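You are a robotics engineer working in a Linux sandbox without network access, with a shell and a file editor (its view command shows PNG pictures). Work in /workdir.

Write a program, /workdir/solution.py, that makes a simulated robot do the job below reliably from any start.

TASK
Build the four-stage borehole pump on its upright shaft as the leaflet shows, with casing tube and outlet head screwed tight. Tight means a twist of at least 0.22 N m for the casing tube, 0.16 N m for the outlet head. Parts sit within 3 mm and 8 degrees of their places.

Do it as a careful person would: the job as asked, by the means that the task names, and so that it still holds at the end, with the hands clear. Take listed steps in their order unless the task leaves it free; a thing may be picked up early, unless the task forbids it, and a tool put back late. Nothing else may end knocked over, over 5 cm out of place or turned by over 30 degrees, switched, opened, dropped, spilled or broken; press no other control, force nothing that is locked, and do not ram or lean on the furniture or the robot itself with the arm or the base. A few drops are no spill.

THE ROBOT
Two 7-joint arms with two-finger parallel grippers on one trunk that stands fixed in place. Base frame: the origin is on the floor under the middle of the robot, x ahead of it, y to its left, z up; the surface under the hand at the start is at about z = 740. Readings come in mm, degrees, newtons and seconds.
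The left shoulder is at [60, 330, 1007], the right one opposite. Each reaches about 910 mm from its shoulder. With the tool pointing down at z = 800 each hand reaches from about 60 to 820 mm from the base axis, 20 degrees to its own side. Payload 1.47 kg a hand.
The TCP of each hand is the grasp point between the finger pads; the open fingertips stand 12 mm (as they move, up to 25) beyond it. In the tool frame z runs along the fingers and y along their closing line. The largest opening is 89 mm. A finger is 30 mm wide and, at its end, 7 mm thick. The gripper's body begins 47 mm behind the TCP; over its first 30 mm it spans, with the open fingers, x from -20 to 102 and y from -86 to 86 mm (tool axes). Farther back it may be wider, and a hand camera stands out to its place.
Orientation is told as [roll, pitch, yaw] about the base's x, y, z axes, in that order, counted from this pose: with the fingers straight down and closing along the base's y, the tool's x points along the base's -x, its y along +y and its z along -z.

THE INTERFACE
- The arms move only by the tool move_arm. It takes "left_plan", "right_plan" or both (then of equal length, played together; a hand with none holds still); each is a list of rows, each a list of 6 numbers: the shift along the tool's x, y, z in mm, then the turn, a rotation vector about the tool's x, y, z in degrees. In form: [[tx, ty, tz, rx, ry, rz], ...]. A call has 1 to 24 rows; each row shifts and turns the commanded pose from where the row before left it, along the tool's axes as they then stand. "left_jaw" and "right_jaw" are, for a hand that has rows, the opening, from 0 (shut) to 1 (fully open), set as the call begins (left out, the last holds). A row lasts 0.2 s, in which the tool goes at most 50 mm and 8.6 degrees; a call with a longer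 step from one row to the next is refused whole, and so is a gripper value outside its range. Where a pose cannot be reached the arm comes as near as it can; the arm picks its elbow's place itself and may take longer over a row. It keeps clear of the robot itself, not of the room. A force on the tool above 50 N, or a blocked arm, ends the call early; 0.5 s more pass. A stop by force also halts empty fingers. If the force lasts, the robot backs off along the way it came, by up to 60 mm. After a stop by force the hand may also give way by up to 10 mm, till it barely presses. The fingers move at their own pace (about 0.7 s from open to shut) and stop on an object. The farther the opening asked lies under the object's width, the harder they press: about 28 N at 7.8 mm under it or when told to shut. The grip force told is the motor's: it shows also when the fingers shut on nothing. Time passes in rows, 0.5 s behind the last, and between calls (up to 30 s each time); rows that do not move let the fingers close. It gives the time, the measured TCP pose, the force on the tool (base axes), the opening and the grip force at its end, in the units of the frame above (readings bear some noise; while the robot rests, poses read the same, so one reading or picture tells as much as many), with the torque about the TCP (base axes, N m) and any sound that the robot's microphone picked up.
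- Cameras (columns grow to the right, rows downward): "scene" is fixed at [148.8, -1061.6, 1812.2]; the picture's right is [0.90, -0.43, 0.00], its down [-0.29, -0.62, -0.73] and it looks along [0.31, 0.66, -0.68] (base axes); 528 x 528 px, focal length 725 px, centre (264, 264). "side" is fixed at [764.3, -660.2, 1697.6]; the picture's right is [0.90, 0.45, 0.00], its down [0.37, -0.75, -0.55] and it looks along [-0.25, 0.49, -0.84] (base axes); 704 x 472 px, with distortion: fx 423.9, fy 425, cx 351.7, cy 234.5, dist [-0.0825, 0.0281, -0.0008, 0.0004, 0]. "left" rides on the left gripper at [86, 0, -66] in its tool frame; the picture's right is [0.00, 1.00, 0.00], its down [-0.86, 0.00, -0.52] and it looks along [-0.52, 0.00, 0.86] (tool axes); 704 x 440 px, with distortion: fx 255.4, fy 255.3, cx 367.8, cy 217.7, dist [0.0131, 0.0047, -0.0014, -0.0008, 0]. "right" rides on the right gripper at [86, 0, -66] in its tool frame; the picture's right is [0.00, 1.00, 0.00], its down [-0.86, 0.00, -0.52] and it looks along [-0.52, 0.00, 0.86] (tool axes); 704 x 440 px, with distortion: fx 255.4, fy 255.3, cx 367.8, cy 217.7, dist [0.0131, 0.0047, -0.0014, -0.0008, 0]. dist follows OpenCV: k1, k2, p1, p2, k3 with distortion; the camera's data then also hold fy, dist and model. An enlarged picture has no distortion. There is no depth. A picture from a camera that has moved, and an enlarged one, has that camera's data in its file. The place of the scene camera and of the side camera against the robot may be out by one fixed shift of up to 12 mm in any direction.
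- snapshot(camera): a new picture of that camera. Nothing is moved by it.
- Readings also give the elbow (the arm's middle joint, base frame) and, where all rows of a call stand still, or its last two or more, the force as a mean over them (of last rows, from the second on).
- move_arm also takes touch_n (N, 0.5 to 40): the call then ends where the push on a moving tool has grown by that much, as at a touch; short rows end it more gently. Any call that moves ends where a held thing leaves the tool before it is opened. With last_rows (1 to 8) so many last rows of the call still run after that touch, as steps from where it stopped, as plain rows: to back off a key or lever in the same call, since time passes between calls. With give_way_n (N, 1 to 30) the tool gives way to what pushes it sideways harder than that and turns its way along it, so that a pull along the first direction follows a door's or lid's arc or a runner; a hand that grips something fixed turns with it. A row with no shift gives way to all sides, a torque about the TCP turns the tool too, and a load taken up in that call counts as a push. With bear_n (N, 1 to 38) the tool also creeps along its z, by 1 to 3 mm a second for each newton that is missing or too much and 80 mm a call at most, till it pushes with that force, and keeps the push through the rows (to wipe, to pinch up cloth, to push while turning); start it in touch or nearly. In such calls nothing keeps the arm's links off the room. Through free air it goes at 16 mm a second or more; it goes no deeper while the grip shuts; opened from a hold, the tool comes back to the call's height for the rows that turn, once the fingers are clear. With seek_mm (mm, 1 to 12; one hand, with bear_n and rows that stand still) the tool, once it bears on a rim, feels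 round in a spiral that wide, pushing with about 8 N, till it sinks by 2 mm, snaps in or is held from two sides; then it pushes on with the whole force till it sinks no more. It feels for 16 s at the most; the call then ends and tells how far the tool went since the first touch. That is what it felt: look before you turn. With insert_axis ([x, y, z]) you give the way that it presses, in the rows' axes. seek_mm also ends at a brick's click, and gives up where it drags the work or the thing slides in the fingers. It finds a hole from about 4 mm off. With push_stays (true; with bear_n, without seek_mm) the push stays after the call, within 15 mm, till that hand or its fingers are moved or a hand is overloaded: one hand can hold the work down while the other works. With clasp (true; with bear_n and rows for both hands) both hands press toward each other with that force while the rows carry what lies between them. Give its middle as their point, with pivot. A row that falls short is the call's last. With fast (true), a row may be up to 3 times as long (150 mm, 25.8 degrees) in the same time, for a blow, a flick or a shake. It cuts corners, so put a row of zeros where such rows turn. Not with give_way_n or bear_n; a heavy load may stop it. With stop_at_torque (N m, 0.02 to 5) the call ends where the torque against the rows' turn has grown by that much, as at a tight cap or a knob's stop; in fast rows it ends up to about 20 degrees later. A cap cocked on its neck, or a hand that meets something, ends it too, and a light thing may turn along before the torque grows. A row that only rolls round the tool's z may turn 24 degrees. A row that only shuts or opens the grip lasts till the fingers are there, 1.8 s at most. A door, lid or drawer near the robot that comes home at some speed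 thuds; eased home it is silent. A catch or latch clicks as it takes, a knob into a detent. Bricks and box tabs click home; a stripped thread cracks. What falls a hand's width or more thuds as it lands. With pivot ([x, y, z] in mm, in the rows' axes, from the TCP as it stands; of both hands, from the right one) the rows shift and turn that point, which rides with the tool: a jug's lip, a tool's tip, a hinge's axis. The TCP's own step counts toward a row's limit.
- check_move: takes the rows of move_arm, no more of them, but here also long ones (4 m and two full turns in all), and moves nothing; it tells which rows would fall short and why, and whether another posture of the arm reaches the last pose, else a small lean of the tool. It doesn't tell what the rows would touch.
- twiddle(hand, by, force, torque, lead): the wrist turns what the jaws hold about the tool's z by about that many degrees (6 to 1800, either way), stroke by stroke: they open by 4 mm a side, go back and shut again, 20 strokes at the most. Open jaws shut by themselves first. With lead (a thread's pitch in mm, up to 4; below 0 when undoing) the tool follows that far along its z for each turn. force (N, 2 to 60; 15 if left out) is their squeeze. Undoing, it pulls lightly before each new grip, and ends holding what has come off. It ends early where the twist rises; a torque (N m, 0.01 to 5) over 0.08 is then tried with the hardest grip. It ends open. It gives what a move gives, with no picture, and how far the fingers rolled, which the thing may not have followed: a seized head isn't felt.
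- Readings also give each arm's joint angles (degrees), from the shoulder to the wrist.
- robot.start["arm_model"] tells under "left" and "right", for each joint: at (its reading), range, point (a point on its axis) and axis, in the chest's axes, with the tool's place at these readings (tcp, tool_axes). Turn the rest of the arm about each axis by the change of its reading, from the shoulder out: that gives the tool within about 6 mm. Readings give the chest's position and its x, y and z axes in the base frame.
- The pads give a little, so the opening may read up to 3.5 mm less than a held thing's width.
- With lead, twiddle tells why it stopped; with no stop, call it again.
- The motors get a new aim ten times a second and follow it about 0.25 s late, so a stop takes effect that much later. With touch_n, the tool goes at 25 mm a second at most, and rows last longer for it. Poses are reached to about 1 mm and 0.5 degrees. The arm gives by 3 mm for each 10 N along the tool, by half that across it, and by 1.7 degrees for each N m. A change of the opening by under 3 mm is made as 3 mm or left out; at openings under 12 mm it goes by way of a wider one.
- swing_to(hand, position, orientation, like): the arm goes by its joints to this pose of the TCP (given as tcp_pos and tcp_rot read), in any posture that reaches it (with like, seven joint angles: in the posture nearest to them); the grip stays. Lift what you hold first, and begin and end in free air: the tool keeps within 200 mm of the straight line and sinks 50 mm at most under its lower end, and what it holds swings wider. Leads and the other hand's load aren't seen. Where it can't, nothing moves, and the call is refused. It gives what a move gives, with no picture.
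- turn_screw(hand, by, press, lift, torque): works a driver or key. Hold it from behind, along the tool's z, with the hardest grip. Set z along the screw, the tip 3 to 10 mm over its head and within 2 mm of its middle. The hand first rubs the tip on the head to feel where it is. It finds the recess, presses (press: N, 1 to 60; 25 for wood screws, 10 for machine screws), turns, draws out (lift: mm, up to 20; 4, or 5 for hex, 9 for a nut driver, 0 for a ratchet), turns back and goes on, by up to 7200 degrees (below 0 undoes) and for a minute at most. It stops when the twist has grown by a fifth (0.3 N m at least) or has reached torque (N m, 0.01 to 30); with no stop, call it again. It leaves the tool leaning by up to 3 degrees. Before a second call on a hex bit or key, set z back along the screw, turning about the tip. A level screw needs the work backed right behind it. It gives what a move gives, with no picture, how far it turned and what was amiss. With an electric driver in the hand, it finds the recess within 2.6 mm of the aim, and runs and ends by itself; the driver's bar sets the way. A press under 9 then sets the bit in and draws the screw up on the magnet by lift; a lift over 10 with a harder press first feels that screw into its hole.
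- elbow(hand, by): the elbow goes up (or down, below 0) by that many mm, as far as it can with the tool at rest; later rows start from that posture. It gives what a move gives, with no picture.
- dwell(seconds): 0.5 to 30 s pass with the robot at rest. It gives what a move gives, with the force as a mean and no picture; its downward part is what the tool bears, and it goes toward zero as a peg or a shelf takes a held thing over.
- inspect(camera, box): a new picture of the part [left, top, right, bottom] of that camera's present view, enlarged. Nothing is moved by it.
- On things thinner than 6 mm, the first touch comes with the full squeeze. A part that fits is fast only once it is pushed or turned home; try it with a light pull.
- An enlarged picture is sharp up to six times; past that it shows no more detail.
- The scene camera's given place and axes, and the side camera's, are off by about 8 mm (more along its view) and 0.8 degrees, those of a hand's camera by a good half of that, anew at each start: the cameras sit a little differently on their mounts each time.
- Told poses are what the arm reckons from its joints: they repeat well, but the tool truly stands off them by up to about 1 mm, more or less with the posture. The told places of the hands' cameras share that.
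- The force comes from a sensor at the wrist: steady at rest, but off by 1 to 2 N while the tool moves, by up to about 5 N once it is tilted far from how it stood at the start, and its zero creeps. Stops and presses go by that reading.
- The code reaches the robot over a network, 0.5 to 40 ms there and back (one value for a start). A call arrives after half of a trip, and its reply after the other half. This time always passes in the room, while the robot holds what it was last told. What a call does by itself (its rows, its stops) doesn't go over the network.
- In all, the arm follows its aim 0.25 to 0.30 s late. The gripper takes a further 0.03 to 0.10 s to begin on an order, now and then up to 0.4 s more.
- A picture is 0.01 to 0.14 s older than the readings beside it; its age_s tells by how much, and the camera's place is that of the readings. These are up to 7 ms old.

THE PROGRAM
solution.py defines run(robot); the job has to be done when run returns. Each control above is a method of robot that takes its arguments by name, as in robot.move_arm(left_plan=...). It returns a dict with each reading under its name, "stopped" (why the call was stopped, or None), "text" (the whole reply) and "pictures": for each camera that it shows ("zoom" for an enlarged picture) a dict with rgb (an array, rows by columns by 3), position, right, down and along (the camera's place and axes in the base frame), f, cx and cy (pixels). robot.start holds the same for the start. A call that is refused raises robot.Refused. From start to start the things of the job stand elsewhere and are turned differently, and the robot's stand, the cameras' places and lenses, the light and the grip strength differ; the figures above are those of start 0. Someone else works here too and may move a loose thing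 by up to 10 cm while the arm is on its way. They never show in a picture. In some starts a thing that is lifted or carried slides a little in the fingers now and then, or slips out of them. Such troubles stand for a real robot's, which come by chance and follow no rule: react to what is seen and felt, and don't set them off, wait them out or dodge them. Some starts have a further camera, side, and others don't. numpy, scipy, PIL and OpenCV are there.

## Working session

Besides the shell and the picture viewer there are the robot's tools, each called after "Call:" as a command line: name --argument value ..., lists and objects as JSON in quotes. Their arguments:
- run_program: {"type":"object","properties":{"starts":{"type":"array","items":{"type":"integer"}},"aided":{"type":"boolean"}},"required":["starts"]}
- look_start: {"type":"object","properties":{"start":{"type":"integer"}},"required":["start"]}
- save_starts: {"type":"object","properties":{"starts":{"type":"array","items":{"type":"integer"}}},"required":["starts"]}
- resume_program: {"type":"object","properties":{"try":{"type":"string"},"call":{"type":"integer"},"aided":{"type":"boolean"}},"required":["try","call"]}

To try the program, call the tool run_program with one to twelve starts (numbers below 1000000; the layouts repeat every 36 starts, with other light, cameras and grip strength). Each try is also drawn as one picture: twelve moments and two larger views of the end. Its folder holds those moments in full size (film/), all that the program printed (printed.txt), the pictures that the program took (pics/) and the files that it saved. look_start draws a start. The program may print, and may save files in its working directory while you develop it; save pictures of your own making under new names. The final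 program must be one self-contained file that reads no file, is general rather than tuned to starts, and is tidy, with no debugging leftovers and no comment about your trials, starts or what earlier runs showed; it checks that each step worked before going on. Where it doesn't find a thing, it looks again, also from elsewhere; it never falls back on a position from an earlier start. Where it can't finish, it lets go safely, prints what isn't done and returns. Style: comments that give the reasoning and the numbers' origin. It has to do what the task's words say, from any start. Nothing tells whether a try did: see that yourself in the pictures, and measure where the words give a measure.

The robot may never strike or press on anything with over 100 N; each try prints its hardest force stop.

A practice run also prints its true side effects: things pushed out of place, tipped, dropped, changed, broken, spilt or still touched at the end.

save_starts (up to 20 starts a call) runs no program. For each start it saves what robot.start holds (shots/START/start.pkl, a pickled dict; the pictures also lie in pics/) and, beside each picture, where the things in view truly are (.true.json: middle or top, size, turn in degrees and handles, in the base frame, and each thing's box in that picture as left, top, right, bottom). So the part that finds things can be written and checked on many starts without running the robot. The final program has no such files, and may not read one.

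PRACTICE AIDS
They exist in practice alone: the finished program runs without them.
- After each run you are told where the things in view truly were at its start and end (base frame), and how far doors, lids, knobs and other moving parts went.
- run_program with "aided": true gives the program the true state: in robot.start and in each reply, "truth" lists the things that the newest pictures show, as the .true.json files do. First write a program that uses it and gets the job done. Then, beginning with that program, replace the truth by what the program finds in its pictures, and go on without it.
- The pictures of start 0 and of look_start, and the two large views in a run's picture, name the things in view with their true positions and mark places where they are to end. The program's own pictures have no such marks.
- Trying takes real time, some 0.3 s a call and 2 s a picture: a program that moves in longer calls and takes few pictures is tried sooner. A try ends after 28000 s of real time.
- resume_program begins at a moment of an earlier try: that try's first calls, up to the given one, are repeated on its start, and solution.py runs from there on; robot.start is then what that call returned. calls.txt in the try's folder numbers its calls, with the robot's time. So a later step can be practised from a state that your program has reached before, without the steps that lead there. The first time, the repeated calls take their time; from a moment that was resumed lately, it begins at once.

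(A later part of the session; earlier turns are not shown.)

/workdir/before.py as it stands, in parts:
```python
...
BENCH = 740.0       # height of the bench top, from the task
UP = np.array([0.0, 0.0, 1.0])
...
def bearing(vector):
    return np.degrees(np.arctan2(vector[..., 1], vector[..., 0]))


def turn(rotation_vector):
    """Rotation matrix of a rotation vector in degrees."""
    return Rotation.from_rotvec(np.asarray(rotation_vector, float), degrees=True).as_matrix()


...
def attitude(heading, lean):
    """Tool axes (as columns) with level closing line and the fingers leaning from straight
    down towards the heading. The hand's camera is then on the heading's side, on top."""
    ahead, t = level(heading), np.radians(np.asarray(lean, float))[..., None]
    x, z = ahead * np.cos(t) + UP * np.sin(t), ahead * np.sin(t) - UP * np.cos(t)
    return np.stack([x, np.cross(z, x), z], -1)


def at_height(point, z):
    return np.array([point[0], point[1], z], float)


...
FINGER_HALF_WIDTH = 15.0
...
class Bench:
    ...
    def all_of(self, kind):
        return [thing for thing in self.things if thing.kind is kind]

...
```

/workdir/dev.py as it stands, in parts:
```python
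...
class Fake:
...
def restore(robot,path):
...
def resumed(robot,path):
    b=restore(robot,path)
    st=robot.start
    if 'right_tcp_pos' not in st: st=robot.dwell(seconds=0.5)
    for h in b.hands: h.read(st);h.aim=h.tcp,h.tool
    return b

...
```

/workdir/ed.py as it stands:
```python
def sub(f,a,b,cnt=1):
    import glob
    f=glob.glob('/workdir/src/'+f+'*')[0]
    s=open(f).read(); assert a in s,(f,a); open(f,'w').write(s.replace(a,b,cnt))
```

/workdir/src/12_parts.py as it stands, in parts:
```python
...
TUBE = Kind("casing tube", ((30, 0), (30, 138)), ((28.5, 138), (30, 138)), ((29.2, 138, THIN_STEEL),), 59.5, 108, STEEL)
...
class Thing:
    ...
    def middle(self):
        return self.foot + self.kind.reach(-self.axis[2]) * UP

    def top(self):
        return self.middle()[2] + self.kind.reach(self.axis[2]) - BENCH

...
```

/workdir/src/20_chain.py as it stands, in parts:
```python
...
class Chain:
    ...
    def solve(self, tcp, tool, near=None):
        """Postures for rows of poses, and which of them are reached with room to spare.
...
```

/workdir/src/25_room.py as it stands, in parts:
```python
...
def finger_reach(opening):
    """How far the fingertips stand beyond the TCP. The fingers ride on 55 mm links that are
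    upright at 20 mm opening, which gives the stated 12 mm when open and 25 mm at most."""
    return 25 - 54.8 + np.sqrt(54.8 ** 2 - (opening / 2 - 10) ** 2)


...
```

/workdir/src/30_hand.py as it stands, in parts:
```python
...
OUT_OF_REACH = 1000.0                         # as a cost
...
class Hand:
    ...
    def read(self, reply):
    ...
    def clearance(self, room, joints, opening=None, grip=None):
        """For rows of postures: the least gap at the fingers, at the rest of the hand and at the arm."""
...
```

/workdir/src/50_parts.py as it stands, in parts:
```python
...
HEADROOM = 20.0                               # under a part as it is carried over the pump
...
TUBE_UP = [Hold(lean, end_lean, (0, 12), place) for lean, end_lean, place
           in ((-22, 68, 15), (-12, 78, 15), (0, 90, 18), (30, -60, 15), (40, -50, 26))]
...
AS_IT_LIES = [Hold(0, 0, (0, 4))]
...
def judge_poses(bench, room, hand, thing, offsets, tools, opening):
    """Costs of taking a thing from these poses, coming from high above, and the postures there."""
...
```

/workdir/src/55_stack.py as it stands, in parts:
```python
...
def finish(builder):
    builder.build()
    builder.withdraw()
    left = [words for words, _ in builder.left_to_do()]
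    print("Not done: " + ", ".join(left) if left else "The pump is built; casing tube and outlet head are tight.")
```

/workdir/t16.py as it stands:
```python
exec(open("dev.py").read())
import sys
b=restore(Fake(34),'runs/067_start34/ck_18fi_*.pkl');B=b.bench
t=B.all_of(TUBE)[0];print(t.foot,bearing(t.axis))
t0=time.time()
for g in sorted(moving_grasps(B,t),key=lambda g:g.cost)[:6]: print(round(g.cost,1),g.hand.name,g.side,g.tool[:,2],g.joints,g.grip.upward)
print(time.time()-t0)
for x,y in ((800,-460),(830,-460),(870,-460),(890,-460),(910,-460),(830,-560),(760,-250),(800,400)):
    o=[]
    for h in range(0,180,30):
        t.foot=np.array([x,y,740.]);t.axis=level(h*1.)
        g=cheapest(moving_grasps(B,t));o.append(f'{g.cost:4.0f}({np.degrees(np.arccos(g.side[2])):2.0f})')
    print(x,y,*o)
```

```bash
cd /workdir; cat src/20_chain* src/40_bench* src/55_stack*; cat dev.py mkdev.sh
```

```text
# ---------------------------------------------------------------- kinematics

WRIST_TO_TCP = 247.0    # along the tool's z, from the arm's model
STRETCHED = 23.0        # joint 4 when the arm is at its longest


class Chain:
    """One arm's kinematics, for many postures at once; used to choose postures and check room."""

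    def __init__(self, model, chest, side):
        self.side = side                      # +1 for the left arm, -1 for the right one
        self.home = np.array(model["at"])
        self.limits = np.array(model["range"])
        self.points = np.array(model["point"]) + chest
        self.axes = unit(np.array(model["axis"]))
        self.tcp = np.array(model["tcp"]) + chest
        self.tool = Rotation.from_matrix(np.array(model["tool_axes"]).T).as_matrix()
        self.shoulder = self.points[0]

    def forward(self, joints):
        """TCP, tool axes, and each joint's point and axis, for rows of joint angles."""
        n = len(joints)
        rot, shift = np.tile(np.eye(3), (n, 1, 1)), np.zeros((n, 3))
        points, axes = np.empty((n, 7, 3)), np.empty((n, 7, 3))
        for i in range(7):
            points[:, i], axes[:, i] = rot @ self.points[i] + shift, rot @ self.axes[i]
            rot = rot @ turn(np.outer(joints[:, i] - self.home[i], self.axes[i]))
            shift = points[:, i] - rot @ self.points[i]
        return rot @ self.tcp + shift, rot @ self.tool, points, axes

    def solve(self, tcp, tool, near=None):
        """Postures for rows of poses, and which of them are reached with room to spare.

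        Of all postures that reach a pose, this takes the one with the elbow up and the wrist
        least twisted, or with `near` the one next to that posture."""
        tcp, tool = np.reshape(tcp, (-1, 3)), np.reshape(tool, (-1, 3, 3))
        if near is None:
            azimuth = bearing(tcp - WRIST_TO_TCP * tool[:, :, 2] - self.shoulder)
            twist = wrap(bearing(tool[:, :, 1]) + 90 - azimuth)
            joints = np.tile([0.0, 15, 0, 110, 0, 45, 0], (len(tcp), 1))
            joints[:, 0], joints[:, 6] = -self.side * azimuth, self.side * twist
            liked, weight = np.zeros(7), np.array([0, 0, 1, 0, 0.5, 0, 0.05])
        else:
            joints = np.array(np.broadcast_to(near, (len(tcp), 7)), float)
            liked, weight = joints.copy(), np.full(7, 0.3)
        for step in range(40):
            p, rot, points, axes = self.forward(joints)
            # Lengths count in units of 200 mm, so that they weigh about as much as radians.
            miss = np.c_[(tcp - p) / 200, np.radians(turn_of(tool @ rot.transpose(0, 2, 1)))]
            jac = np.concatenate([np.cross(axes, p[:, None] - points) / 200, axes], 2)
            inverse = jac @ np.linalg.inv(jac.transpose(0, 2, 1) @ jac + 2e-3 * np.eye(6))
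            pull = np.radians(liked - joints)[..., None] * weight[:, None] * (step < 30)
            move = (inverse @ (miss[..., None] - jac.transpose(0, 2, 1) @ pull) + pull)[..., 0]
            move /= np.maximum(1, np.abs(move).max(1, keepdims=True) / 0.3)
            joints = np.clip(joints + np.degrees(move), *self.limits.T)
        spare = np.minimum(joints - self.limits[:, 0], self.limits[:, 1] - joints).min(1)
        return joints, (np.abs(miss).max(1) < 0.005) & (spare > 10) & (joints[:, 3] > STRETCHED + 17)


# ------------------------------------------------------------ the bench's map

# Places of the right hand's camera (x, y, z, heading, lean) for a look round; the left hand's are
# their mirror image. They see every spot twice or more, lie well above all that stands on the
# bench, and differ enough in heading, lean and height to tell the camera's mount.
SURVEY = ((430, -420, 1130, -30, 10), (740, -400, 1120, -20, 16), (560, -300, 1060, 80, 16),
          (720, -150, 1120, 10, 22), (560, -80, 1180, -50, 25), (430, -150, 1130, 20, 16))
SECOND_SURVEY = ((400, -280, 1080, 10, 16), (600, -470, 1080, -40, 16), (800, -330, 1100, 0, 25),
                 (660, -250, 1060, 40, 16), (680, 0, 1080, 30, 22), (440, 0, 1080, 50, 16))
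FRONT_SURVEY = ((330, -400, 1130, -20, 0), (300, -200, 1130, 60, 8), (130, -70, 1130, 90, 10), (110, 70, 1110, 90, 16))


def exposure(spots):
    """How much nearer than 300 mm to an edge of the bench these spots are: round parts can roll off."""
    return np.maximum(np.maximum(BENCH_FRONT + 300 - spots[..., 0], np.abs(spots[..., 1]) - FIELD[1, 1] + 300), 0)


class Bench:
    """What is known of the things on the bench, kept up to date by looking."""

    def __init__(self, hands):
        self.hands = hands
        self.things = []                      # loose parts
        self.lifted = []                      # the last one that was lifted, as it stood
        self.stack = []                       # parts on the pump, as (kind, height of its foot)
        self.axis = None                      # foot of the pump's axis
        self.leaflet = None
        self.plate, self.trays = [], []       # blocks
        self.traces = {}                      # for a kind that is missing, places that have its colour
        self.tried = []                       # hands and places of their wrists, in the step at hand
        self.visited = []                     # places gone to for a part since one was last got hold of

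    def stack_top(self):
        return max(height + kind.height for kind, height in [(BASE, 0), *self.stack])

    def top(self):
        """Height of the tallest thing on the bench, the leaflet aside."""
        return max(SHAFT_TOP, self.stack_top())

    def needed(self):
        """Kinds of the parts that should be loose on the bench."""
        return [kind for kind, _ in STEPS[len(self.stack):]]

    def all_of(self, kind):
        return [thing for thing in self.things if thing.kind is kind]

    def other(self, hand):
        return self.hands[self.hands[0] is hand]

    def room(self, hand=None, without=None, pump=True):
        """The obstacles, with the robot's body as that hand meets it, if one is given.
        Until the pump is found, all the bench is taken to be as tall as its shaft."""
        if self.axis is None:
            return Room([block((0, 0), SHAFT_TOP, 2000)])
        # Other people's work, which is not mapped, begins about 700 mm to either side of the pump.
        blocks = self.trays + [block(self.axis + [200, side * 890, 0], 400, 0, 700, 400) for side in (1, -1)]
        for thing in self.things:
            radius = thing.kind.radius
            shape = (0, thing.length(), 2 * radius, bearing(thing.axis)) if thing.lies() else (radius,)
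            if thing is not without:
                blocks.append(block(thing.foot, thing.top(), *shape))
        if pump:
            blocks += [block(self.axis, 22, 35), block(self.axis, self.stack_top(), 30),
                       block(self.axis, SHAFT_TOP, SHAFT_RADIUS), *self.plate]
        body = np.vstack([hand.pedestal(), self.other(hand).pedestal(), self.other(hand).parked_arm()]) if hand else ()
        return Room(blocks, self.leaflet, body)

    def repeats(self, hand, tcps, tools):
        """Cost of poses that are like one that has been tried in vain, so that a new try differs."""
        wrists = tcps - WRIST_TO_TCP * tools[..., 2]
        return sum(8.0 * (np.linalg.norm(wrists - wrist, axis=-1) < 90)
                   for name, wrist in self.tried if name == hand.name)

    def visits(self, foot):
        return sum(np.linalg.norm((foot - other)[:2]) < 15 for other in self.visited)

    def fresh_traces(self, kind):
        """Where a missing part of this kind may yet be."""
        return [foot for foot in self.traces.get(kind, [])[:6]
                if self.missing()[kind] and foot[0] > BENCH_FRONT and not self.visits(foot)]

    def park(self, hand):
        """Take the hand up and aside, out of the other one's way."""
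        if np.linalg.norm(hand.tcp - hand.parking[0]) > 10:
            hand.travel(self.room(hand), *hand.parking)

    def call(self, hand, tcp, tool, joints=None):
        """Bring this hand, open, to a pose, with the other one out of its way."""
        self.park(self.other(hand))
        hand.jaws(FULL_OPENING)
        hand.travel(self.room(hand), tcp, tool, joints)

    def tour(self, hand, places):
        """Pictures from those of these places of the camera that the hand gets to."""
        pictures = []
        for x, y, z, heading, lean in places:
            tool = attitude(-hand.side * heading, lean)
            try:
                self.call(hand, np.array([x, -hand.side * y, z]) - tool @ CAMERA_ON_TOOL, tool)
            except Setback as why:
                note("  tour", why)
                continue
            pictures.append(hand.wide_picture())
        return pictures

    def survey(self):
        """Map the bench; look from further places if one of the needed parts is not found."""
        pictures = {hand: [] for hand in self.hands}
        for places in (SURVEY, SECOND_SURVEY, FRONT_SURVEY):
            for hand in self.hands:
                pictures[hand] += self.tour(hand, places)
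                if hand.wood is None and pictures[hand]:
                    hand.calibrate(pictures[hand])
            if all(hand.wood is not None for hand in self.hands):
                self.draw_map([View(picture, hand.mount, hand.wood)
                               for hand in self.hands for picture in pictures[hand]])
                if self.leaflet and not self.missing():
                    return
        if self.axis is None:
            raise Setback("the pump's base is not found")

    def missing(self):
        return Counter(self.needed()) - Counter(thing.kind for thing in self.things)

    def draw_map(self, views):
        if self.axis is None:
            bases = find_standing(views, [BASE])
            if not bases:
                return
            self.axis = bases[0].foot
            self.plate = find_plate(views, self.axis)
        self.leaflet = find_leaflet(views, self.axis) or self.leaflet
        self.trays = find_trays(views)
        known, self.things = [thing for thing in self.lifted + self.things if thing.kind is TUBE and thing.sure], []
        self.add(find_standing(views, set(self.needed())))
        # What is still missing has been dropped, or is the tube.
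        self.add(thing for thing in find_standing(views, set(self.missing()), BENCH + PLATE_HEIGHT)
                 if Room(self.plate).gaps(thing.foot, thing.kind.radius) < 0)
        for kind in self.missing().elements():
            self.traces[kind] = find_traces(views, kind, self.room(self.hands[0]))
            self.add(filter(None, [find_lying(views, kind, self.traces[kind])]))
        # Which end of the tube is its top does not show, but is remembered unless it has turned much.
        for old, thing in itertools.product(known, self.things):
            along = old.axis @ thing.axis
            if thing.kind is TUBE and abs(along) > 0.7:
                thing.axis, thing.sure = np.sign(along) * thing.axis, True
        note("MAP", self.axis, self.leaflet, [kind.name for kind in self.missing()])
        for t in self.things: note("   ", t.kind.name, t.foot, t.score, t.axis)

    def add(self, things):
        """Put on the map as many of these as are missing, the clearest first."""
        for thing in sorted(things, key=lambda thing: -thing.score):
            if (self.missing()[thing.kind] and np.linalg.norm(thing.foot - self.axis) > 28 + thing.kind.radius
                    and all(np.linalg.norm(thing.foot - other.foot) > other.kind.radius for other in self.things)):
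                self.things.append(thing)
            else:  # dev
                note("  ignored", thing.kind.name, thing.foot, thing.score)

    def add_newcomers(self, view, near):
        """Add what this view shows near there in places that were free: someone may have moved a part."""
        room = self.room()
        newcomers = [thing for thing in find_standing([view], {thing.kind for thing in self.things} - {TUBE})
                     if np.linalg.norm(thing.foot - near) < 130 and room.gaps(thing.foot + UP, thing.kind.radius) > -3]
        for t in newcomers: note("  NEW", t.kind.name, t.foot, t.score)
        self.things += newcomers
        return newcomers

    @staticmethod
    def free_spots(room, kind, near, count=5):
        """Places with room all round for a part and the fingers, spread out, the handiest first."""
        spots = np.array([[x, y, BENCH] for x in range(400, 720, 20) for y in range(-460, 461, 20)], float)
        gaps = room.gaps(spots + UP, kind.radius)
        spots = spots[gaps >= min(52 + kind.height / 2, np.percentile(gaps, 97))]
        chosen = []
        for spot in sorted(spots, key=lambda spot: np.linalg.norm(spot - near) + 3 * exposure(spot)):
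            if all(np.linalg.norm(spot - other) > 110 for other in chosen):
                chosen.append(spot)
        return np.array(chosen[:count])


# ------------------------------------------------------------ building the pump

SEATED = 1.7            # heights by touch are good to 1.4 mm; a part that rides on a rim is 3 mm high
ABSENT = 6.0            # where a part is not there, the fingers go 8 mm lower or more
TRIES = 10              # of one step in a row
MOST_UNDONE = 8         # parts taken off again, in all
MOST_HANDLINGS = 8      # of one part on the bench, in one try

# What shows the axis once the shaft's tip is covered.
GUIDES = {SPIDER: SLEEVE, SEAT: SPIDER, POPPET: SEAT, TUBE: SEAT, HEAD: TUBE}


class Builder:
    """Carries out the leaflet's steps."""

    def __init__(self, robot):
        self.robot = robot
        self.hands = [Hand(robot, "right"), Hand(robot, "left")]
        self.bench = Bench(self.hands)
        self.loose = False                    # whether the last part that went on has yet to be tightened
        self.unwanted = 0                     # so many of the last parts have to come off again
        self.undone = 0
        self.flats = 0.0                      # heading of one of the shaft's flats

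    def left_to_do(self):
        """The steps from here to the end, as (words, method)."""
        stack = [kind for kind, _ in self.bench.stack]
        kept = len(stack) - self.unwanted
        steps = [(f"take off the {kind.name}", self.take_off) for kind in reversed(stack[kept:])]
        if self.loose and not self.unwanted:
            steps.append((f"tighten the {stack[-1].name}", self.tighten))
        for kind, _ in STEPS[kept:]:
            steps.append((f"fit the {kind.name}", self.fit))
            if kind in TIGHT:
                steps.append((f"tighten the {kind.name}", self.tighten))
        return steps

    def build(self):
        """Do what is left to do, until all is done or a step has failed time and again."""
        failures = 0
        while self.left_to_do() and failures < TRIES and self.undone <= MOST_UNDONE:
            words, step = self.left_to_do()[0]
            if not failures: checkpoint(self, f"{len(self.bench.stack)}{words[0]}{words[1]}")  # dev
< truncated lines 285-421 >
...eld_outline(kind, hand.tool[:, 1])
        # From above, height shows only as size: to about 1.5 mm, and not at all for small parts.
        # So it counts as having slid up or down only where that fits clearly better.
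        slides = np.arange(-9, 4, 1.5) if kind.radius > 10 else [0]
        fits = {slide: fit([view], outline, expected + slide * UP, (4, 4, 0)) for slide in slides}
        slide = max(slides, key=lambda slide: fits[slide][1] + 0.08 * (abs(slide) < 2))
        foot, score = fits[slide if abs(slide) > 2 else 0]
        note("  held", foot - expected, score)
        if score < 0.4:
            raise Setback("it does not sit right in the fingers")
        if kind is TUBE:
            # Its lower rim shows from inside, and tells whether it hangs straight.
            rim, score = fit([view], round_outline([(kind.rings[0][0], 0)]), foot, (4, 4, 0))
            note("  rim", rim - foot, score)
            if score > 0.5:
                grip.axis, foot = unit(foot + kind.height * UP - rim) @ hand.tool, rim
        grip.foot = (foot - hand.tcp) @ hand.tool
        if kind is IMPELLER:
            grip.flats = level(find_bore(view, foot, bearing(hand.tool @ grip.flats), 12)) @ hand.tool

    def find_axis(self, hand, kind):
        """The foot of the pump's axis as this hand's camera sees it."""
        axis = self.bench.axis
        if kind in GUIDES:
            guide = Thing(GUIDES[kind], axis + dict(self.bench.stack)[GUIDES[kind]] * UP)
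            view = hand.close_up(guide.focus(), guide.kind.radius + 8)
            seen, score = fit([view], round_outline(guide.rings()[:2]), guide.foot, (4, 4, 0))
        else:
            view = hand.close_up(axis + SHAFT_TOP * UP, 15)
            # The tip is small against the 4 mm that it may be off, so the search is made in quarters.
            fits = [fit([view], polygon_outline(6, TIP_APOTHEM), (*(axis + [x, y, SHAFT_TOP]), 0), (2, 2, 0, 30))
                    for x in (-2, 2) for y in (-2, 2)]
            (*seen, self.flats), score = max(fits, key=lambda result: result[1])
        note("  axis", hand.name, at_height(seen, BENCH) - axis, self.flats, score)
        if score < 0.45:
            raise Setback("the pump's axis does not show")
        # Each sighting has its pose's error of a millimetre or two; their mean is better than the map.
        self.bench.axis = axis + at_height(seen - axis, 0) / 3
        return at_height(seen, BENCH)

    def lower(self, hand, axis, height):
        """Take the held part down the axis till it touches. Returns how far above its own height
        that was; a little too high, it may be home all the same, having slid down in the fingers."""
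        def excess():
            return hand.foot()[2] - BENCH - height
        for attempt in range(3):
            if attempt:
                hand.go(hand.tcp + at_height(axis - hand.foot(), 3))
            touched = hand.feel_down(excess() + OVERSHOOT)
            note("  down", touched, excess(), hand.foot() - axis)
            if not touched or abs(excess()) > SEATED:
                self.measure_load(hand)
            if touched and excess() < SEATED:
                break
        note("PUT", hand.grip.kind.name, height, excess())
        if not touched or excess() > 12:
            raise Setback("it does not go home")
        return excess()

    def come_over_pump(self, kind, height):
        """Bring an empty hand over the axis, as if it had brought this part, and return it."""
        bench = self.bench
        grasp = cheapest(upright_grasps(bench, Thing(kind, bench.axis + height * UP), pump=False))
        come_above(bench, grasp, max(bench.top(), height + kind.height) + 2 * HEADROOM - kind.low)
        return grasp.hand

    def press(self, hand, kind, height):
        """Press on a part with the fingertips' lowest edges; returns how far above its height it is."""
        if kind in (SLEEVE, POPPET):
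            return 0.0                        # a press could flick these off, and a picture tells enough
        radius, face, _ = kind.bands[0]
        # The tips' edges are 4 mm long, and have to pass the shaft, or the base's rim above the strainer.
        opening = kind.width - 3 if kind is STRAINER else max(2 * radius - 4, 2 * SHAFT_RADIUS + 1.5)
        goal = self.bench.axis + (height + face) * UP - hand.aim[1] @ finger_edge(opening)
        hand.go(at_height(hand.aim[0], max(hand.aim[0][2], goal[2] + 15)), within=4)
        hand.go(at_height(goal, hand.aim[0][2]), opening=max(opening, 4 * SHAFT_RADIUS))
        if hand.line(goal + 15 * UP, touch_n=TOUCH):
            hand.go(goal + 15 * UP, opening=opening)
            hand.feel_down(15 + OVERSHOOT)
        excess = hand.tcp[2] - goal[2]
        note("  pressed", kind.name, hand.stopped is not None, excess)
        hand.go(hand.aim[0] + 4 * UP, within=4, opening=kind.width + 12)
        return excess

    def shows_in_place(self, hand, kind, home):
        hand.go(hand.aim[0] - 8 * level(bearing(hand.tool[:, 1]) + 90), within=4, opening=FULL_OPENING)
        view = hand.close_up(home + kind.height * UP, kind.radius + 12)
        foot, score = fit([view], round_outline(kind.rings), home, (3, 3, 4.5 if kind is HEAD else 0))
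        note("  placed", foot - home, score)
        # The shaft hides half of the spacer, and some of an impeller.
        return score > {SPACER: 0.3, IMPELLER: 0.45}.get(kind, 0.6) and np.linalg.norm((foot - home)[:2]) < 3

    # ---- screwing, and taking off

    def tighten(self):
        """Turn the tube or the head down till it holds more than the twist asked."""
        kind, height = self.bench.stack[-1]
        # A third more than asked allows for the sensor's error and for the thread's settling.
        turned, stopped = self.twiddle(1, TIGHT[kind] * 4 / 3)
        if stopped and "rose to the torque" not in stopped:
            raise Setback("the turning was stopped")
        if not stopped:
            self.reject(2 if kind is HEAD else 1, f"the {kind.name} finds no thread")
        elif turned < 0.6 * 360 * THREAD_TRAVEL / THREAD_LEAD:
            self.reject(1, f"the {kind.name} jams on its thread")
        else:
            self.bench.stack[-1], self.loose = (kind, height - THREAD_TRAVEL), False

    def twiddle(self, sense, torque):
        """Turn the tube or the head from above until something ends that, or for twice as long as
        its thread can be, and let go of it. Returns how far it has turned, and why that ended."""
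        bench = self.bench
        kind, height = bench.stack[-1]
        # The pads then lie on the tube's wall below its thread, or on the head's flats.
        tcp = bench.axis + (height + kind.height - (12 if kind is TUBE else -8)) * UP
        tools = attitude(np.arange(-180.0, 180, 5), np.zeros(72))
        choices = []
        for hand in self.hands:
            joints, reached = hand.chain.solve(np.tile(tcp, (len(tools), 1)), tools)
            # With the last joint at zero, the strokes can be long in both directions.
            costs = posture_cost(joints) + (joints[:, 6] / 20) ** 2 + OUT_OF_REACH * ~reached
            choices.append((costs.min(), hand, tools[costs.argmin()], joints[costs.argmin()]))
        _, hand, tool, joints = min(choices, key=lambda choice: choice[0])
        bench.call(hand, tcp + 60 * UP, tool, hand.chain.solve(tcp + 60 * UP, tool, joints)[0][0])
        if not hand.line(tcp, touch_n=TOUCH, opening=kind.width + 20):
            raise Setback("something is in the fingers' way")
        turned = 0
        for _ in range(3):
            reply = self.robot.twiddle(hand=hand.name, by=sense * 720, force=20, torque=torque,
                                       lead=sense * THREAD_LEAD)
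            note_move("twiddle", hand, reply, reply["fingers rolled"])
            hand.read(reply)
            hand.aim = hand.tcp, hand.tool
            turned += abs(reply["fingers rolled"])
            if hand.stopped:
                break
        note("SCREWED", kind.name, turned, hand.stopped)
        hand.jaws(FULL_OPENING)
        hand.rise(hand.tcp[2] + 60)
        return turned, reply["stopped"]

    def take_off(self):
        """Take the last part off the pump again, and set it down."""
        bench = self.bench
        kind, height = bench.stack[-1]
        if kind in TIGHT:
            self.twiddle(-1, 3 * TIGHT[kind])
            height = dict(STEPS)[kind]
        hand = self.come_over_pump(kind, height)
        tcp = bench.axis + (height + kind.low) * UP - hand.aim[1] @ finger_edge(kind.width)
        hand.go(at_height(tcp, hand.aim[0][2]), opening=kind.width + 12)
        hand.line(tcp, touch_n=TOUCH)
        # From here on it counts as a loose part, wherever it may be.
        bench.stack.pop()
        self.unwanted, self.undone, self.loose = self.unwanted - 1, self.undone + 1, False
        upward, foot = UP @ hand.tool, (bench.axis + height * UP - hand.tcp) @ hand.tool
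        # The tube's ends look alike, but only one takes the head: it goes back on the other way up.
        foot, axis = (foot + kind.height * upward, -upward) if kind is TUBE else (foot, upward)
        hand.take(Grip(kind, kind.width, foot, axis, upward))
        bench.lifted = [Thing(kind, bench.axis, hand.tool @ hand.grip.axis, sure=True)]
        # Slowly, so that nothing under it is dragged along.
        if not hand.line(hand.aim[0] + (bench.top() + 5 - height) * UP, touch_n=2 * TOUCH):
            hand.jaws(hand.opening + 10)
            raise Setback("it does not come off")
        self.clear_hands()


def run(robot):
    robot = Counting(robot)  # dev
    builder = Builder(robot)
    finish(builder)


def finish(builder):
    builder.build()
    builder.withdraw()
    left = [words for words, _ in builder.left_to_do()]
    print("Not done: " + ", ".join(left) if left else "The pump is built; casing tube and outlet head are tight.")
import glob
for _f in sorted(glob.glob('/workdir/src/[1-8]*.py')): exec(compile(open(_f).read(),_f,'exec'))
import json,time,pickle,os
def pic(f):
    j=json.load(open(f[:-4]+'.json'));j['rgb']=cv2.imread(f)[...,::-1].copy();return j
def load(f,fix=np.zeros(6),wood=np.array([150.,125,105])):
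    return View(pic(f),fix,wood)
class Fake:
    Refused=ValueError
    def __init__(s,n=0):
        s.start=pickle.load(open(f'/workdir/shots/{n}/start.pkl','rb'))
def truth(s):
    names={}
    for f in glob.glob(f'/workdir/shots/{s}/pics/*.true.json'):
        for t in json.load(open(f))['things']:
            names[(t['name'],tuple(t['centre']))]=t
    return list(names.values())
np.set_printoptions(precision=2,suppress=True,linewidth=200)
def bench_of(s):
    f=Fake(s);B=Bench([Hand(f,'right'),Hand(f,'left')])
    T,B.axis,B.leaflet,B.fixtures=pickle.load(open(f'/workdir/map{s}.pkl','rb'))
    K={k.name:k for k in LOOSE_KINDS};B.things=[Thing(K[n],p,UP.copy() if h is None else level(h)) for n,p,h in T];return B
import re
def calib(d):
    o={}
    for l in open(d+'/log.txt'):
        if l.startswith('calibrated'):
            a=re.findall(r'\[.*?\]',l);o[l.split()[1]]=(np.array(eval(a[0])),np.array(eval(a[1])))
    return o
class Counting:
    """counts the calls, so that checkpoints know their number"""
    def __init__(s,robot,n=0): s.r=robot;s.n=n;s.start=robot.start;s.Refused=robot.Refused
    def __getattr__(s,k):
        f=getattr(s.r,k)
        def g(**a):
            o=f(**a);s.n+=1
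            return o
        return g
import io
class _P(pickle.Pickler):
    def persistent_id(s,o):
        if isinstance(o,Counting): return ('robot',)
        if isinstance(o,Kind): return ('kind',o.name)
        if isinstance(o,type) and globals().get(o.__name__) is o and o.__module__ not in ('numpy',): return ('cls',o.__name__)
def checkpoint(b,tag):
    r=b.hands[0].robot
    with open(f'ck_{tag}_{r.n}.pkl','wb') as f: _P(f).dump(freeze(b))
    note('CHECKPOINT',tag,r.n)
def freeze(b):
    B=dict(b.bench.__dict__);B.pop('hands');B['things']=[dict(t.__dict__) for t in B['things']];B['lifted']=[]
    return dict(hands=[{k:v for k,v in h.__dict__.items() if k not in('chain','camera','grip')} for h in b.hands],cams=[{k:(v if k!='rgb' else v.shape) for k,v in h.camera.items()} for h in b.hands],grips=[h.grip and h.grip.__dict__ for h in b.hands],chains=[h.chain.__dict__ for h in b.hands],bench=B,b={k:v for k,v in b.__dict__.items() if k not in('hands','bench')})
def restore(robot,path):
    path=sorted(glob.glob(path),key=lambda p:int(p[:-4].split('_')[-1]))[0]
    r=Counting(robot,int(path[:-4].split('_')[-1]))
    class U(pickle.Unpickler):
        def persistent_load(s,p):
            if p[0]=='robot': return r
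            if p[0]=='kind': return next(k for k in globals().values() if isinstance(k,Kind) and k.name==p[1])
            return globals()[p[1]]
    d=U(open(path,'rb')).load()
    b=Builder.__new__(Builder);b.__dict__.update(d['b']);b.hands=[]
    for h,c,cam,g in zip(d['hands'],d['chains'],d['cams'],d['grips']):
        H=Hand.__new__(Hand);H.__dict__.update(h);H.chain=Chain.__new__(Chain);H.chain.__dict__.update(c);b.hands.append(H)
        H.camera=dict(cam,rgb=np.zeros(cam['rgb'],np.uint8));H.grip=g and Grip(**g)
    if 'steps' in d['b']:
        n=len(STEPS)-len(b.__dict__.pop('steps'));b.loose=bool(b.loose);b.unwanted=b.undone=0
        d['bench'].pop('stack_top');d['bench']['stack']=list(STEPS[:n])
        if n>18 and not b.loose: d['bench']['stack'][18]=(TUBE,51.6-4.3)
        for t in d['bench']['things']:
            h=t.pop('heading');t['axis']=UP.copy() if h is None else level(h)
    b.bench=Bench(b.hands);b.bench.__dict__.update(d['bench']);b.bench.things=[Thing(**{k:v for k,v in t.items() if k!='bad'}) for t in d['bench']['things']]
    return b
def resumed(robot,path):
    b=restore(robot,path)
    st=robot.start
    if 'right_tcp_pos' not in st: st=robot.dwell(seconds=0.5)
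    for h in b.hands: h.read(st);h.aim=h.tcp,h.tool
    return b

def which(robot):
    return min(range(20),key=lambda n:np.linalg.norm(np.array(Fake(n).start['right_tcp_pos'])-robot.start['right_tcp_pos']))

def dropping(seed,p,kinds=None):
    """fault injection: now and then a carried part is let go half way"""
    rng=np.random.default_rng(seed);orig=Hand.rows
    def rows(s,rows,opening=None,**o):
        if s.grip and not o and opening is None and len(rows)>=2 and any(map(any,rows)) and rng.random()<(p if kinds is None else kinds.get(s.grip.kind,p)):
            k=int(rng.integers(1,len(rows)));orig(s,rows[:k]);g=s.grip
            note('INJECT',g.kind.name,s.bottom())
            s.grip=None;s.aim=s.tcp,s.tool
            orig(s,STILL,min(g.width+14,88));s.grip=g;orig(s,STILL,0.)
            return
        orig(s,rows,opening,**o)
    Hand.rows=rows
#!/bin/bash
# development solution: a frozen copy of the modules and the dev helpers
cd /workdir
{ cat src/[1-8]*.py; sed -n '3,$p' dev.py | sed '1i import glob'; [ -n "$1" ] && cat "$1"; } > solution.py
python -m py_compile solution.py
```

```bash
cd /workdir; ls runs/067_start34 | head -60; ls runs/067_start34/film; cat e4.py
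```

```text
calls.txt
ck_0fi_0.pkl
ck_10fi_209.pkl
ck_11fi_227.pkl
ck_12fi_246.pkl
ck_13fi_264.pkl
ck_14fi_281.pkl
ck_15fi_298.pkl
ck_16fi_317.pkl
ck_17fi_336.pkl
ck_18fi_354.pkl
ck_1fi_45.pkl
ck_2fi_64.pkl
ck_3fi_82.pkl
ck_4fi_100.pkl
ck_5fi_117.pkl
ck_6fi_136.pkl
ck_7fi_155.pkl
ck_8fi_173.pkl
ck_9fi_190.pkl
film
film.png
log.txt
pics
printed.txt
solution.py
00_0s.png
01_67s.png
02_116s.png
03_188s.png
04_301s.png
05_463s.png
06_750s.png
07_938s.png
08_1158s.png
09_1440s.png
10_1777s.png
11_2121s.png

CASES={860.9:'053_start14/ck_7fi_311',101.8:'053_start15/ck_1fi_45',1654.3:'053_start3/ck_19fi_930'}
def run(robot):
    t=robot.start['t']
    b=resumed(robot,'/workdir/runs/'+CASES[min(CASES,key=lambda k:abs(k-t))]+'.pkl')
    n=len(b.bench.stack)
    if n<10:
        left=b.left_to_do
        b.left_to_do=lambda: left() if len(b.bench.stack)<n+1 or b.unwanted else []
        globals()['checkpoint']=lambda *a:None
    b.clear_hands(); b.bench.survey(); finish(b)
```

```bash
cd /workdir; sed -n 30,190p src/55_stack*
```

```text
        kept = len(stack) - self.unwanted
        steps = [(f"take off the {kind.name}", self.take_off) for kind in reversed(stack[kept:])]
        if self.loose and not self.unwanted:
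            steps.append((f"tighten the {stack[-1].name}", self.tighten))
        for kind, _ in STEPS[kept:]:
            steps.append((f"fit the {kind.name}", self.fit))
            if kind in TIGHT:
                steps.append((f"tighten the {kind.name}", self.tighten))
        return steps

    def build(self):
        """Do what is left to do, until all is done or a step has failed time and again."""
        failures = 0
        while self.left_to_do() and failures < TRIES and self.undone <= MOST_UNDONE:
            words, step = self.left_to_do()[0]
            if not failures: checkpoint(self, f"{len(self.bench.stack)}{words[0]}{words[1]}")  # dev
            try:
                if failures or self.bench.axis is None:
                    self.clear_hands()
                    self.bench.survey()
                step()
                failures, self.bench.tried = 0, []
            except (Setback, self.robot.Refused) as why:
                print(f"{words}: {why}")
                note("SETBACK", words, why)
                failures += 1

    def clear_hands(self):
        """Take the hands straight up out of whatever they are in, and set down what they hold."""
        for hand in self.hands:
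            if not hand.grip:
                hand.jaws(hand.opening + 10)
            hand.lift(self.bench.top() + HEADROOM)
            if hand.grip:
                set_down(self.bench, hand)

    def withdraw(self):
        """Leave the hands empty and clear of the work."""
        for _ in range(3):
            try:
                self.clear_hands()
                for hand in self.hands:
                    self.bench.park(hand)
                return
            except (Setback, self.robot.Refused) as why:
                print(f"take the hands aside: {why}")

    # ---- adding a part

    def fit(self):
        """Put the next part on the pump."""
        bench = self.bench
        kind, height = STEPS[len(bench.stack)]
        # A part that left the fingers and is not on the bench may have gone down the shaft. Once that
        # has been looked into, another of its kind is taken, or a trace of it is followed up.
        otherwise = bench.visits(bench.axis) and (bench.all_of(kind) or bench.fresh_traces(kind))
        if bench.missing()[kind] and not otherwise:
            hand, axis = self.come_over_pump(kind, height), bench.axis
            excess = self.press(hand, kind, height)
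        else:
            hand = self.fetch(kind)
            axis = self.bring_over(hand, height)
            excess = self.lower(hand, axis, height)
            if kind is HEAD and excess < -THREAD_TRAVEL / 2:
                self.reject(1, "the head finds no thread, so the tube is upside down")
                self.clear_hands()
                return
            hand.jaws(hand.opening + 8)
            if abs(excess) > SEATED:
                excess = self.press(hand, kind, height)
        hand.rise(hand.tcp[2] + bench.top() + HEADROOM - height - max(excess, 0))
        if excess < -ABSENT:
            raise Setback("it is not in its place")
        placed = excess < SEATED and self.shows_in_place(hand, kind, axis + height * UP)
        bench.stack.append((kind, height if placed else height + excess))
        self.loose = kind in TIGHT
        if not placed:
            self.reject(1, f"the {kind.name} has not gone home")

    def reject(self, count, why):
        print(why.capitalize())
        note("REJECT", count, why)
        self.unwanted = count

    def fetch(self, kind):
        """Pick up a part of this kind, ready to be fitted; returns the hand that holds it. One that
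        is not upright is first turned, and one that is hard to get at is stood on a free spot."""
        bench, moved = self.bench, False
        for _ in range(MOST_HANDLINGS):
            if bench.fresh_traces(kind):
                bench.things.append(Thing(kind, bench.fresh_traces(kind)[0]))
                nudge(bench, bench.things[-1])
                bench.survey()
            things = bench.all_of(kind)
            if not things:
                raise Setback("it is not found")
            upright = [thing for thing in things if thing.upright()]
            grasp = fitting = cheapest(grasp for thing in upright for grasp in upright_grasps(bench, thing))
            # A grasp with room to spare costs under 5, one with the fingers all but touching 30.
            if fitting.cost > 15 and not moved:
                moving = cheapest(grasp for thing in things for grasp in moving_grasps(bench, thing))
                grasp = moving if moving.cost < fitting.cost - 8 else fitting
            if grasp.cost > 60:
                # It may have fallen against another part, which then has to go first.
                near = [other for other in bench.things if other.kind is not kind
                        and any(np.linalg.norm(other.foot - thing.foot) < other.extent() + 70 for thing in things)]
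                grasp = cheapest([grasp, *(grasp for other in near for grasp in moving_grasps(bench, other))])
            if grasp.cost >= OUT_OF_REACH or bench.visits(grasp.thing.foot) > 2:
                nudge(bench, things[0] if grasp.cost >= OUT_OF_REACH else grasp.thing)
                bench.survey()
            elif approach(bench, grasp):
                pick_up(bench, grasp)
                if grasp is fitting:
                    return grasp.hand
                moved = grasp.thing in upright
                if not set_down(bench, grasp.hand):
                    bench.survey()
        raise Setback("it does not come to stand upright")

    def bring_over(self, hand, height):
        """Bring the held part onto the axis, just above the pump and with its bore turned to fit.
        Part and axis are measured from one pose, so that the arm's and the camera's errors cancel."""
        bench, grip = self.bench, hand.grip
        hand.lift(bench.top() + HEADROOM)
        turns = np.arange(-150.0, 151, 10)
        if grip.kind is IMPELLER:
            turns = wrap(self.flats - bearing(hand.tool @ grip.flats), 60) + np.arange(-120, 121, 60)
        tools = turn(np.outer(turns, UP)) @ hand.aim[1]
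        homes = bench.axis + height * UP - tools @ grip.foot
        # The camera looks past the front of the part, or down through the tube.
        back = 0 if grip.kind is TUBE else grip.kind.radius + 16
        lookouts = homes + (bench.top() + 15 - height) * UP - back * level(bearing(tools[:, :, 1]) + 90)
        stops = (lookouts, tools), (homes, tools)
        costs = hand.carrying_costs(bench.room(hand, pump=False), hand.joints, grip, stops)
        best = np.argmin(costs + np.abs(turns) / 100)
        note("  carry", turns[best], costs[best])
        if costs[best] >= OUT_OF_REACH:
            raise Setback("it cannot be brought to the pump as it is held")
        hand.go(lookouts[best], tools[best], within=4)
        self.measure_load(hand)
        axis = self.find_axis(hand, grip.kind)
        tool = hand.aim[1]
        if grip.kind is IMPELLER:
            tool = turn(wrap(self.flats - bearing(hand.tool @ grip.flats), 60) * UP) @ tool
        tool = uprighted(tool, grip.axis)
        hand.go(axis + (bench.top() + 12) * UP - tool @ grip.foot, tool)
        return axis

    def measure_load(self, hand):
        """See where the part sits in the fingers."""
        grip, kind, expected = hand.grip, hand.grip.kind, hand.foot()
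        view = hand.close_up(Thing(kind, expected).focus(), kind.radius + 10)
        outline = held_outline(kind, hand.tool[:, 1])
        # From above, height shows only as size: to about 1.5 mm, and not at all for small parts.
        # So it counts as having slid up or down only where that fits clearly better.
        slides = np.arange(-9, 4, 1.5) if kind.radius > 10 else [0]
        fits = {slide: fit([view], outline, expected + slide * UP, (4, 4, 0)) for slide in slides}
        slide = max(slides, key=lambda slide: fits[slide][1] + 0.08 * (abs(slide) < 2))
        foot, score = fits[slide if abs(slide) > 2 else 0]
        note("  held", foot - expected, score)
        if score < 0.4:
```

View /workdir/runs/067_start34/film/00_0s.png

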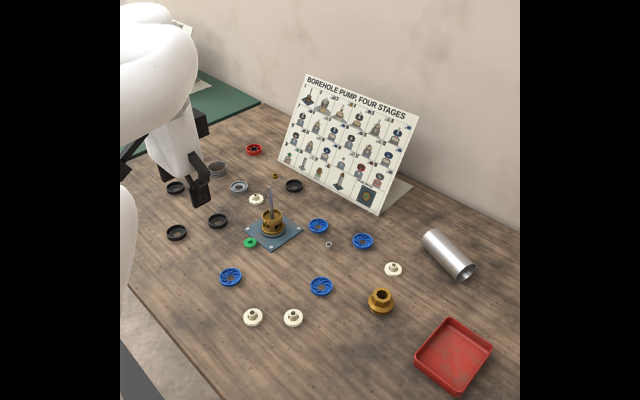

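```bash
cd /workdir; cat > t17.py <<'EOF'
exec(open("dev.py").read())
b=restore(Fake(34),'runs/067_start34/ck_18fi_*.pkl');B=b.bench
t=B.all_of(TUBE)[0];print(t.foot,bearing(t.axis), B.top())
hand=B.hands[0]; print(hand.chain.shoulder)
kind=TUBE;width=60
room=B.room(hand,without=t)
wall = t.middle() - t.foot
tips = np.array([[x * FINGER_HALF_WIDTH, y * (opening / 2 + FINGER_THICKNESS), finger_reach(opening)]
                     for x in (1, -1) for y in (1, -1) for opening in (width, width + 16)])
for hold in TUBE_UP+AS_IT_LIES:
  for h in bearing(t.axis)+np.array([0,180]):
    for tilt in (0,-14,14,-20,20,-26,26,-32,32):
        tool=turn(tilt*t.axis)@attitude(h,hold.lean)
        upward=UP @ attitude(0, hold.end_lean)
        sense=np.sign((tool@upward)@t.axis)
        pad = [hold.pad[0], 0, finger_reach(width) - hold.pad[1]]
        off=wall+hold.place*sense*t.axis-tool@pad
        j,r=hand.chain.solve(t.foot+off,tool)
        j2,r2=hand.chain.solve(at_height(t.foot,BENCH+B.top()+20)+off,tool,j)
        gaps=np.ravel(hand.clearance(room,j,76))
        w=t.foot+off-247*tool[:,2]
        if j[0][3]>25: print(hold.lean,hold.end_lean,round(h),tilt,r,r2,j[0].round(),j2[0][3].round(),gaps.round(),'tip',round(off[2]+(tool[2]@tips.T).min(),1),round(np.linalg.norm(w-hand.chain.shoulder)))
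EOF
python t17.py
```

```text
[ 851.14 -463.29  740.  ] 71.1495914464551 185.0
[  60.1 -329.9 1006.9]
-22 68 71 -32 [ True] [False] [  4.  75. -14.  42. -26.  46. -47.] 20.0 [145.  21. 121.] tip -5.0 709
-22 68 251 -20 [ True] [False] [-19.  73.   9.  41.  18.  47.  77.] 32.0 [116.  34. 122.] tip 1.6 711
-22 68 251 -26 [ True] [ True] [-20.  67.  12.  56.  20.  34.  71.] 44.0 [116.  28. 120.] tip -1.5 688
-22 68 251 -32 [ True] [ True] [-23.  64.  16.  65.  22.  23.  64.] 60.0 [116.  21. 102.] tip -5.0 667
-12 78 71 -26 [ True] [False] [ -1.  73.  -8.  41. -16.  45. -62.] 33.0 [144.  29. 121.] tip 0.4 710
-12 78 71 -32 [ True] [ True] [  1.  67. -12.  55. -19.  32. -55.] 44.0 [145.  23. 117.] tip -3.2 688
-12 78 251 -20 [ True] [False] [-14.  71.   4.  44.   9.  45.  87.] 33.0 [118.  36. 122.] tip 3.4 709
-12 78 251 -26 [ True] [ True] [-15.  65.   5.  58.  11.  31.  84.] 45.0 [118.  29. 119.] tip 0.4 685
-12 78 251 -32 [ True] [ True] [-16.  62.   7.  67.  12.  19.  81.] 61.0 [118.  23. 100.] tip -3.2 662
0 90 71 -20 [False] [False] [ -7.  79.  -1.  28.  -4.  53. -77.] 19.0 [145.  37. 121.] tip 6.1 719
0 90 71 -26 [ True] [False] [ -6.  68.  -2.  52.  -6.  35. -74.] 28.0 [144.  30. 121.] tip 3.0 695
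0 90 71 -32 [ True] [ True] [ -5.  64.  -4.  63.  -8.  23. -70.] 54.0 [145.  24. 105.] tip -0.7 673
0 90 251 -20 [False] [False] [ -9.  73.  -3.  40.  -1.  48. 100.] 29.0 [118.  37. 121.] tip 6.1 713
0 90 251 -26 [ True] [False] [ -8.  65.  -4.  56.  -1.  33. 101.] 40.0 [118.  30. 122.] tip 3.0 688
0 90 251 -32 [ True] [ True] [ -6.  62.  -6.  66.  -1.  20. 102.] 58.0 [118.  24. 103.] tip -0.7 666
30 -60 71 -20 [False] [False] [ -22.   78.   14.   34.   22.   52. -109.] 30.0 [114.  32. 122.] tip 0.5 717
30 -60 71 -26 [ True] [ True] [ -25.   70.   18.   52.   24.   38. -117.] 41.0 [115.  26. 121.] tip -2.8 696
30 -60 71 -32 [ True] [ True] [ -28.   67.   23.   61.   25.   28. -124.] 57.0 [115.  19. 105.] tip -6.1 676
40 -50 71 -26 [ True] [False] [ -28.   77.   20.   40.   32.   50. -125.] 28.0 [105.  22. 107.] tip -4.0 711
40 -50 71 -32 [ True] [ True] [ -31.   73.   24.   52.   35.   40. -135.] 50.0 [106.  16. 100.] tip -7.3 694
0 0 71 -20 [False] [False] [ -8.  72.  -1.  40.  -4.  49. -78.] 27.0 [132.  44. 121.] tip 13.6 713
0 0 71 -26 [ True] [False] [ -8.  64.  -2.  57.  -6.  33. -75.] 38.0 [132.  37. 122.] tip 10.2 688
0 0 71 -32 [ True] [ True] [ -7.  61.  -3.  67.  -8.  21. -72.] 58.0 [132.  30. 111.] tip 6.1 665
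0 0 251 -20 [False] [False] [ -8.  72.  -3.  40.  -1.  49. 101.] 27.0 [132.  44. 121.] tip 13.6 713
0 0 251 -26 [ True] [False] [ -6.  64.  -5.  57.  -2.  33. 103.] 38.0 [132.  37. 122.] tip 10.2 688
0 0 251 -32 [ True] [ True] [ -4.  61.  -7.  67.  -2.  21. 104.] 58.0 [132.  30. 110.] tip 6.1 665
```

```bash
cd /workdir; cp -r src src_v7a; python - <<'EOF'
from ed import sub
sub('50','''    side: np.ndarray = field(default_factory=UP.copy)     # from which the hand comes at last
''','''    slant: np.ndarray = field(default_factory=UP.copy)    # the hand's way down to it, backwards, per mm of height
''')
sub('50','''def judge_poses(bench, room, hand, thing, offsets, tools, opening):''','''def judge_poses(bench, room, hand, thing, offsets, tools, opening, slants=UP):''')
sub('50','''    raised, also = hand.chain.solve(at_height(thing.foot, BENCH + bench.top() + HEADROOM) + offsets, tools, joints)
''','''    above = at_height(thing.foot, BENCH) + (bench.top() + HEADROOM) * slants + offsets
    raised, also = hand.chain.solve(above, tools, joints)
''')
sub('50','''        # Tilted round the part's axis, the hand reaches 100 mm farther, or keeps off something tall.
        ways = bearing(thing.axis) + np.array([0, 180]), [0, -14, 14, -20, 20, -26, 26]
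''','''        # Tilted round the part's axis, the hand reaches up to 150 mm farther, or keeps off something tall.
        ways = bearing(thing.axis) + np.array([0, 180]), [0, -14, 14, -20, 20, -26, 26, -32, 32, -38, 38]
''')
sub('50','''    tilting = turn(np.outer(tilts, thing.axis))
''','''    tilting = turn(np.outer(tilts, thing.axis))
    slants = tilting[:, :, 2] / tilting[:, 2:, 2]
''')
sub('50','''        tools, upward = tilting @ attitude(headings, np.full(len(headings), hold.lean)), UP @ attitude(0, hold.end_lean)
''','''        tools = tilting @ attitude(headings, np.full(len(headings), hold.lean))
        upward = UP @ attitude(0, hold.end_lean)
''')
sub('50','''        costs, joints = judge_poses(bench, room, hand, thing, offsets, tools, width + 16)
        costs += max(hold.place - 15, 0)      # the farther from its middle, the more a tube droops
        costs += np.abs(tilts) / 3 + OUT_OF_REACH * (offsets[:, 2] + (tools[:, 2] @ tips.T).min(1) < 2)
''','''        # A tilted hand stays back, as far as the pads allow, so that the lower finger clears the bench.
        back = np.maximum(2 - offsets[:, 2] - (tools[:, 2] @ tips.T).min(1), 0) / -tools[:, 2, 2] * (tilts != 0)
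        offsets -= back[:, None] * tools[:, :, 2]
        costs, joints = judge_poses(bench, room, hand, thing, offsets, tools, width + 16, slants)
        costs += np.abs(tilts) / 3 + np.abs(back) + OUT_OF_REACH * (np.abs(back) > hold.pad[1] / 2)
        costs += max(hold.place - 15, 0)      # the farther from its middle, the more a tube droops
''')
sub('50','joints[i], grip, tilting[i] @ UP))','joints[i], grip, slants[i]))')
sub('50','''    above = at_height(foot, BENCH + height) + grasp.offset
''','''    above = at_height(foot, BENCH) + height * grasp.slant + grasp.offset
''')
sub('50','LOW_FLIGHT * grasp.side','LOW_FLIGHT * grasp.slant')
sub('50','''grasp.opening, grasp.cost)''','''grasp.opening, grasp.cost, "slant", grasp.slant)''')
EOF
sed -i 's/g\.side\[2\]/1\/np.linalg.norm(g.slant)/; s/g\.side/g.slant/' t16.py; time python t16.py
```

```text
[ 851.14 -463.29  740.  ] 71.1495914464551
18.9 right [-0.34  0.12  1.  ] [ 0.38  0.09 -0.92] [-14.42  71.13   3.8   43.53   9.45  44.91  87.37] [ 0.98  0.   -0.21]
19.4 right [-0.34  0.12  1.  ] [ 0.42  0.25 -0.87] [-18.89  73.     9.    41.41  17.89  47.16  77.09] [ 0.93  0.   -0.37]
21.7 right [-0.46  0.16  1.  ] [ 0.47  0.06 -0.88] [-14.85  64.45   4.77  58.62  10.74  30.67  84.28] [ 0.98  0.   -0.21]
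23.5 right [-0.46  0.16  1.  ] [ 0.51  0.22 -0.83] [-20.71  65.76  11.67  57.16  20.47  33.53  70.67] [ 0.93  0.   -0.37]
26.5 right [-0.46  0.16  1.  ] [ 0.41 -0.14 -0.9 ] [ -7.86  65.36  -4.18  56.46  -1.13  32.6  100.91] [ 1.  0. -0.]
32.0 right [-0.46  0.16  1.  ] [ 0.41 -0.14 -0.9 ] [ -6.4   67.55  -1.93  52.14  -6.09  34.99 -73.69] [ 1.  0. -0.]
4.871615409851074
800 -460   15(14)    6( 0)   11(14)   14(14)    6( 0)   10(14)
830 -460   12(14)    6( 0)   11(14)   17(20)   14(14)    9( 0)
870 -460    7( 0)   13(14)   17(20)   22(26)   10(14)    7( 0)
890 -460   12(14)   12(14)   27(26)   30(32)   16(20)   13(14)
910 -460   29( 0)   27(14) 1000( 0) 1000( 0)   30(20)   18(20)
830 -560    8( 0)   13(14)   18(20)   21(20)   16(14)   10( 0)
760 -250   22(14)   12(14)    5( 0)   12(14)    5( 0)    9(14)
800 400   18(14)    8(14)    3( 0)    9(14)    9(14)    5( 0)
real	3m52.401s
user	3m51.523s
sys	0m0.048s
```

```bash
cd /workdir; cat > e11.py <<'EOF'

def run(robot):
    finish(resumed(robot,'/workdir/runs/067_start34/ck_18fi_*.pkl'))
EOF
./mkdev.sh e11.py; sed -n 350,358p runs/067_start34/calls.txt | cut -c1-200
```

```text
350 506.7 s move_arm
351 508.9 s move_arm
352 509.6 s move_arm
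353 510.4 s move_arm
354 510.4 s inspect
355 515.8 s swing_to
356 518.9 s swing_to
357 521.0 s move_arm
358 524.6 s move_arm
```

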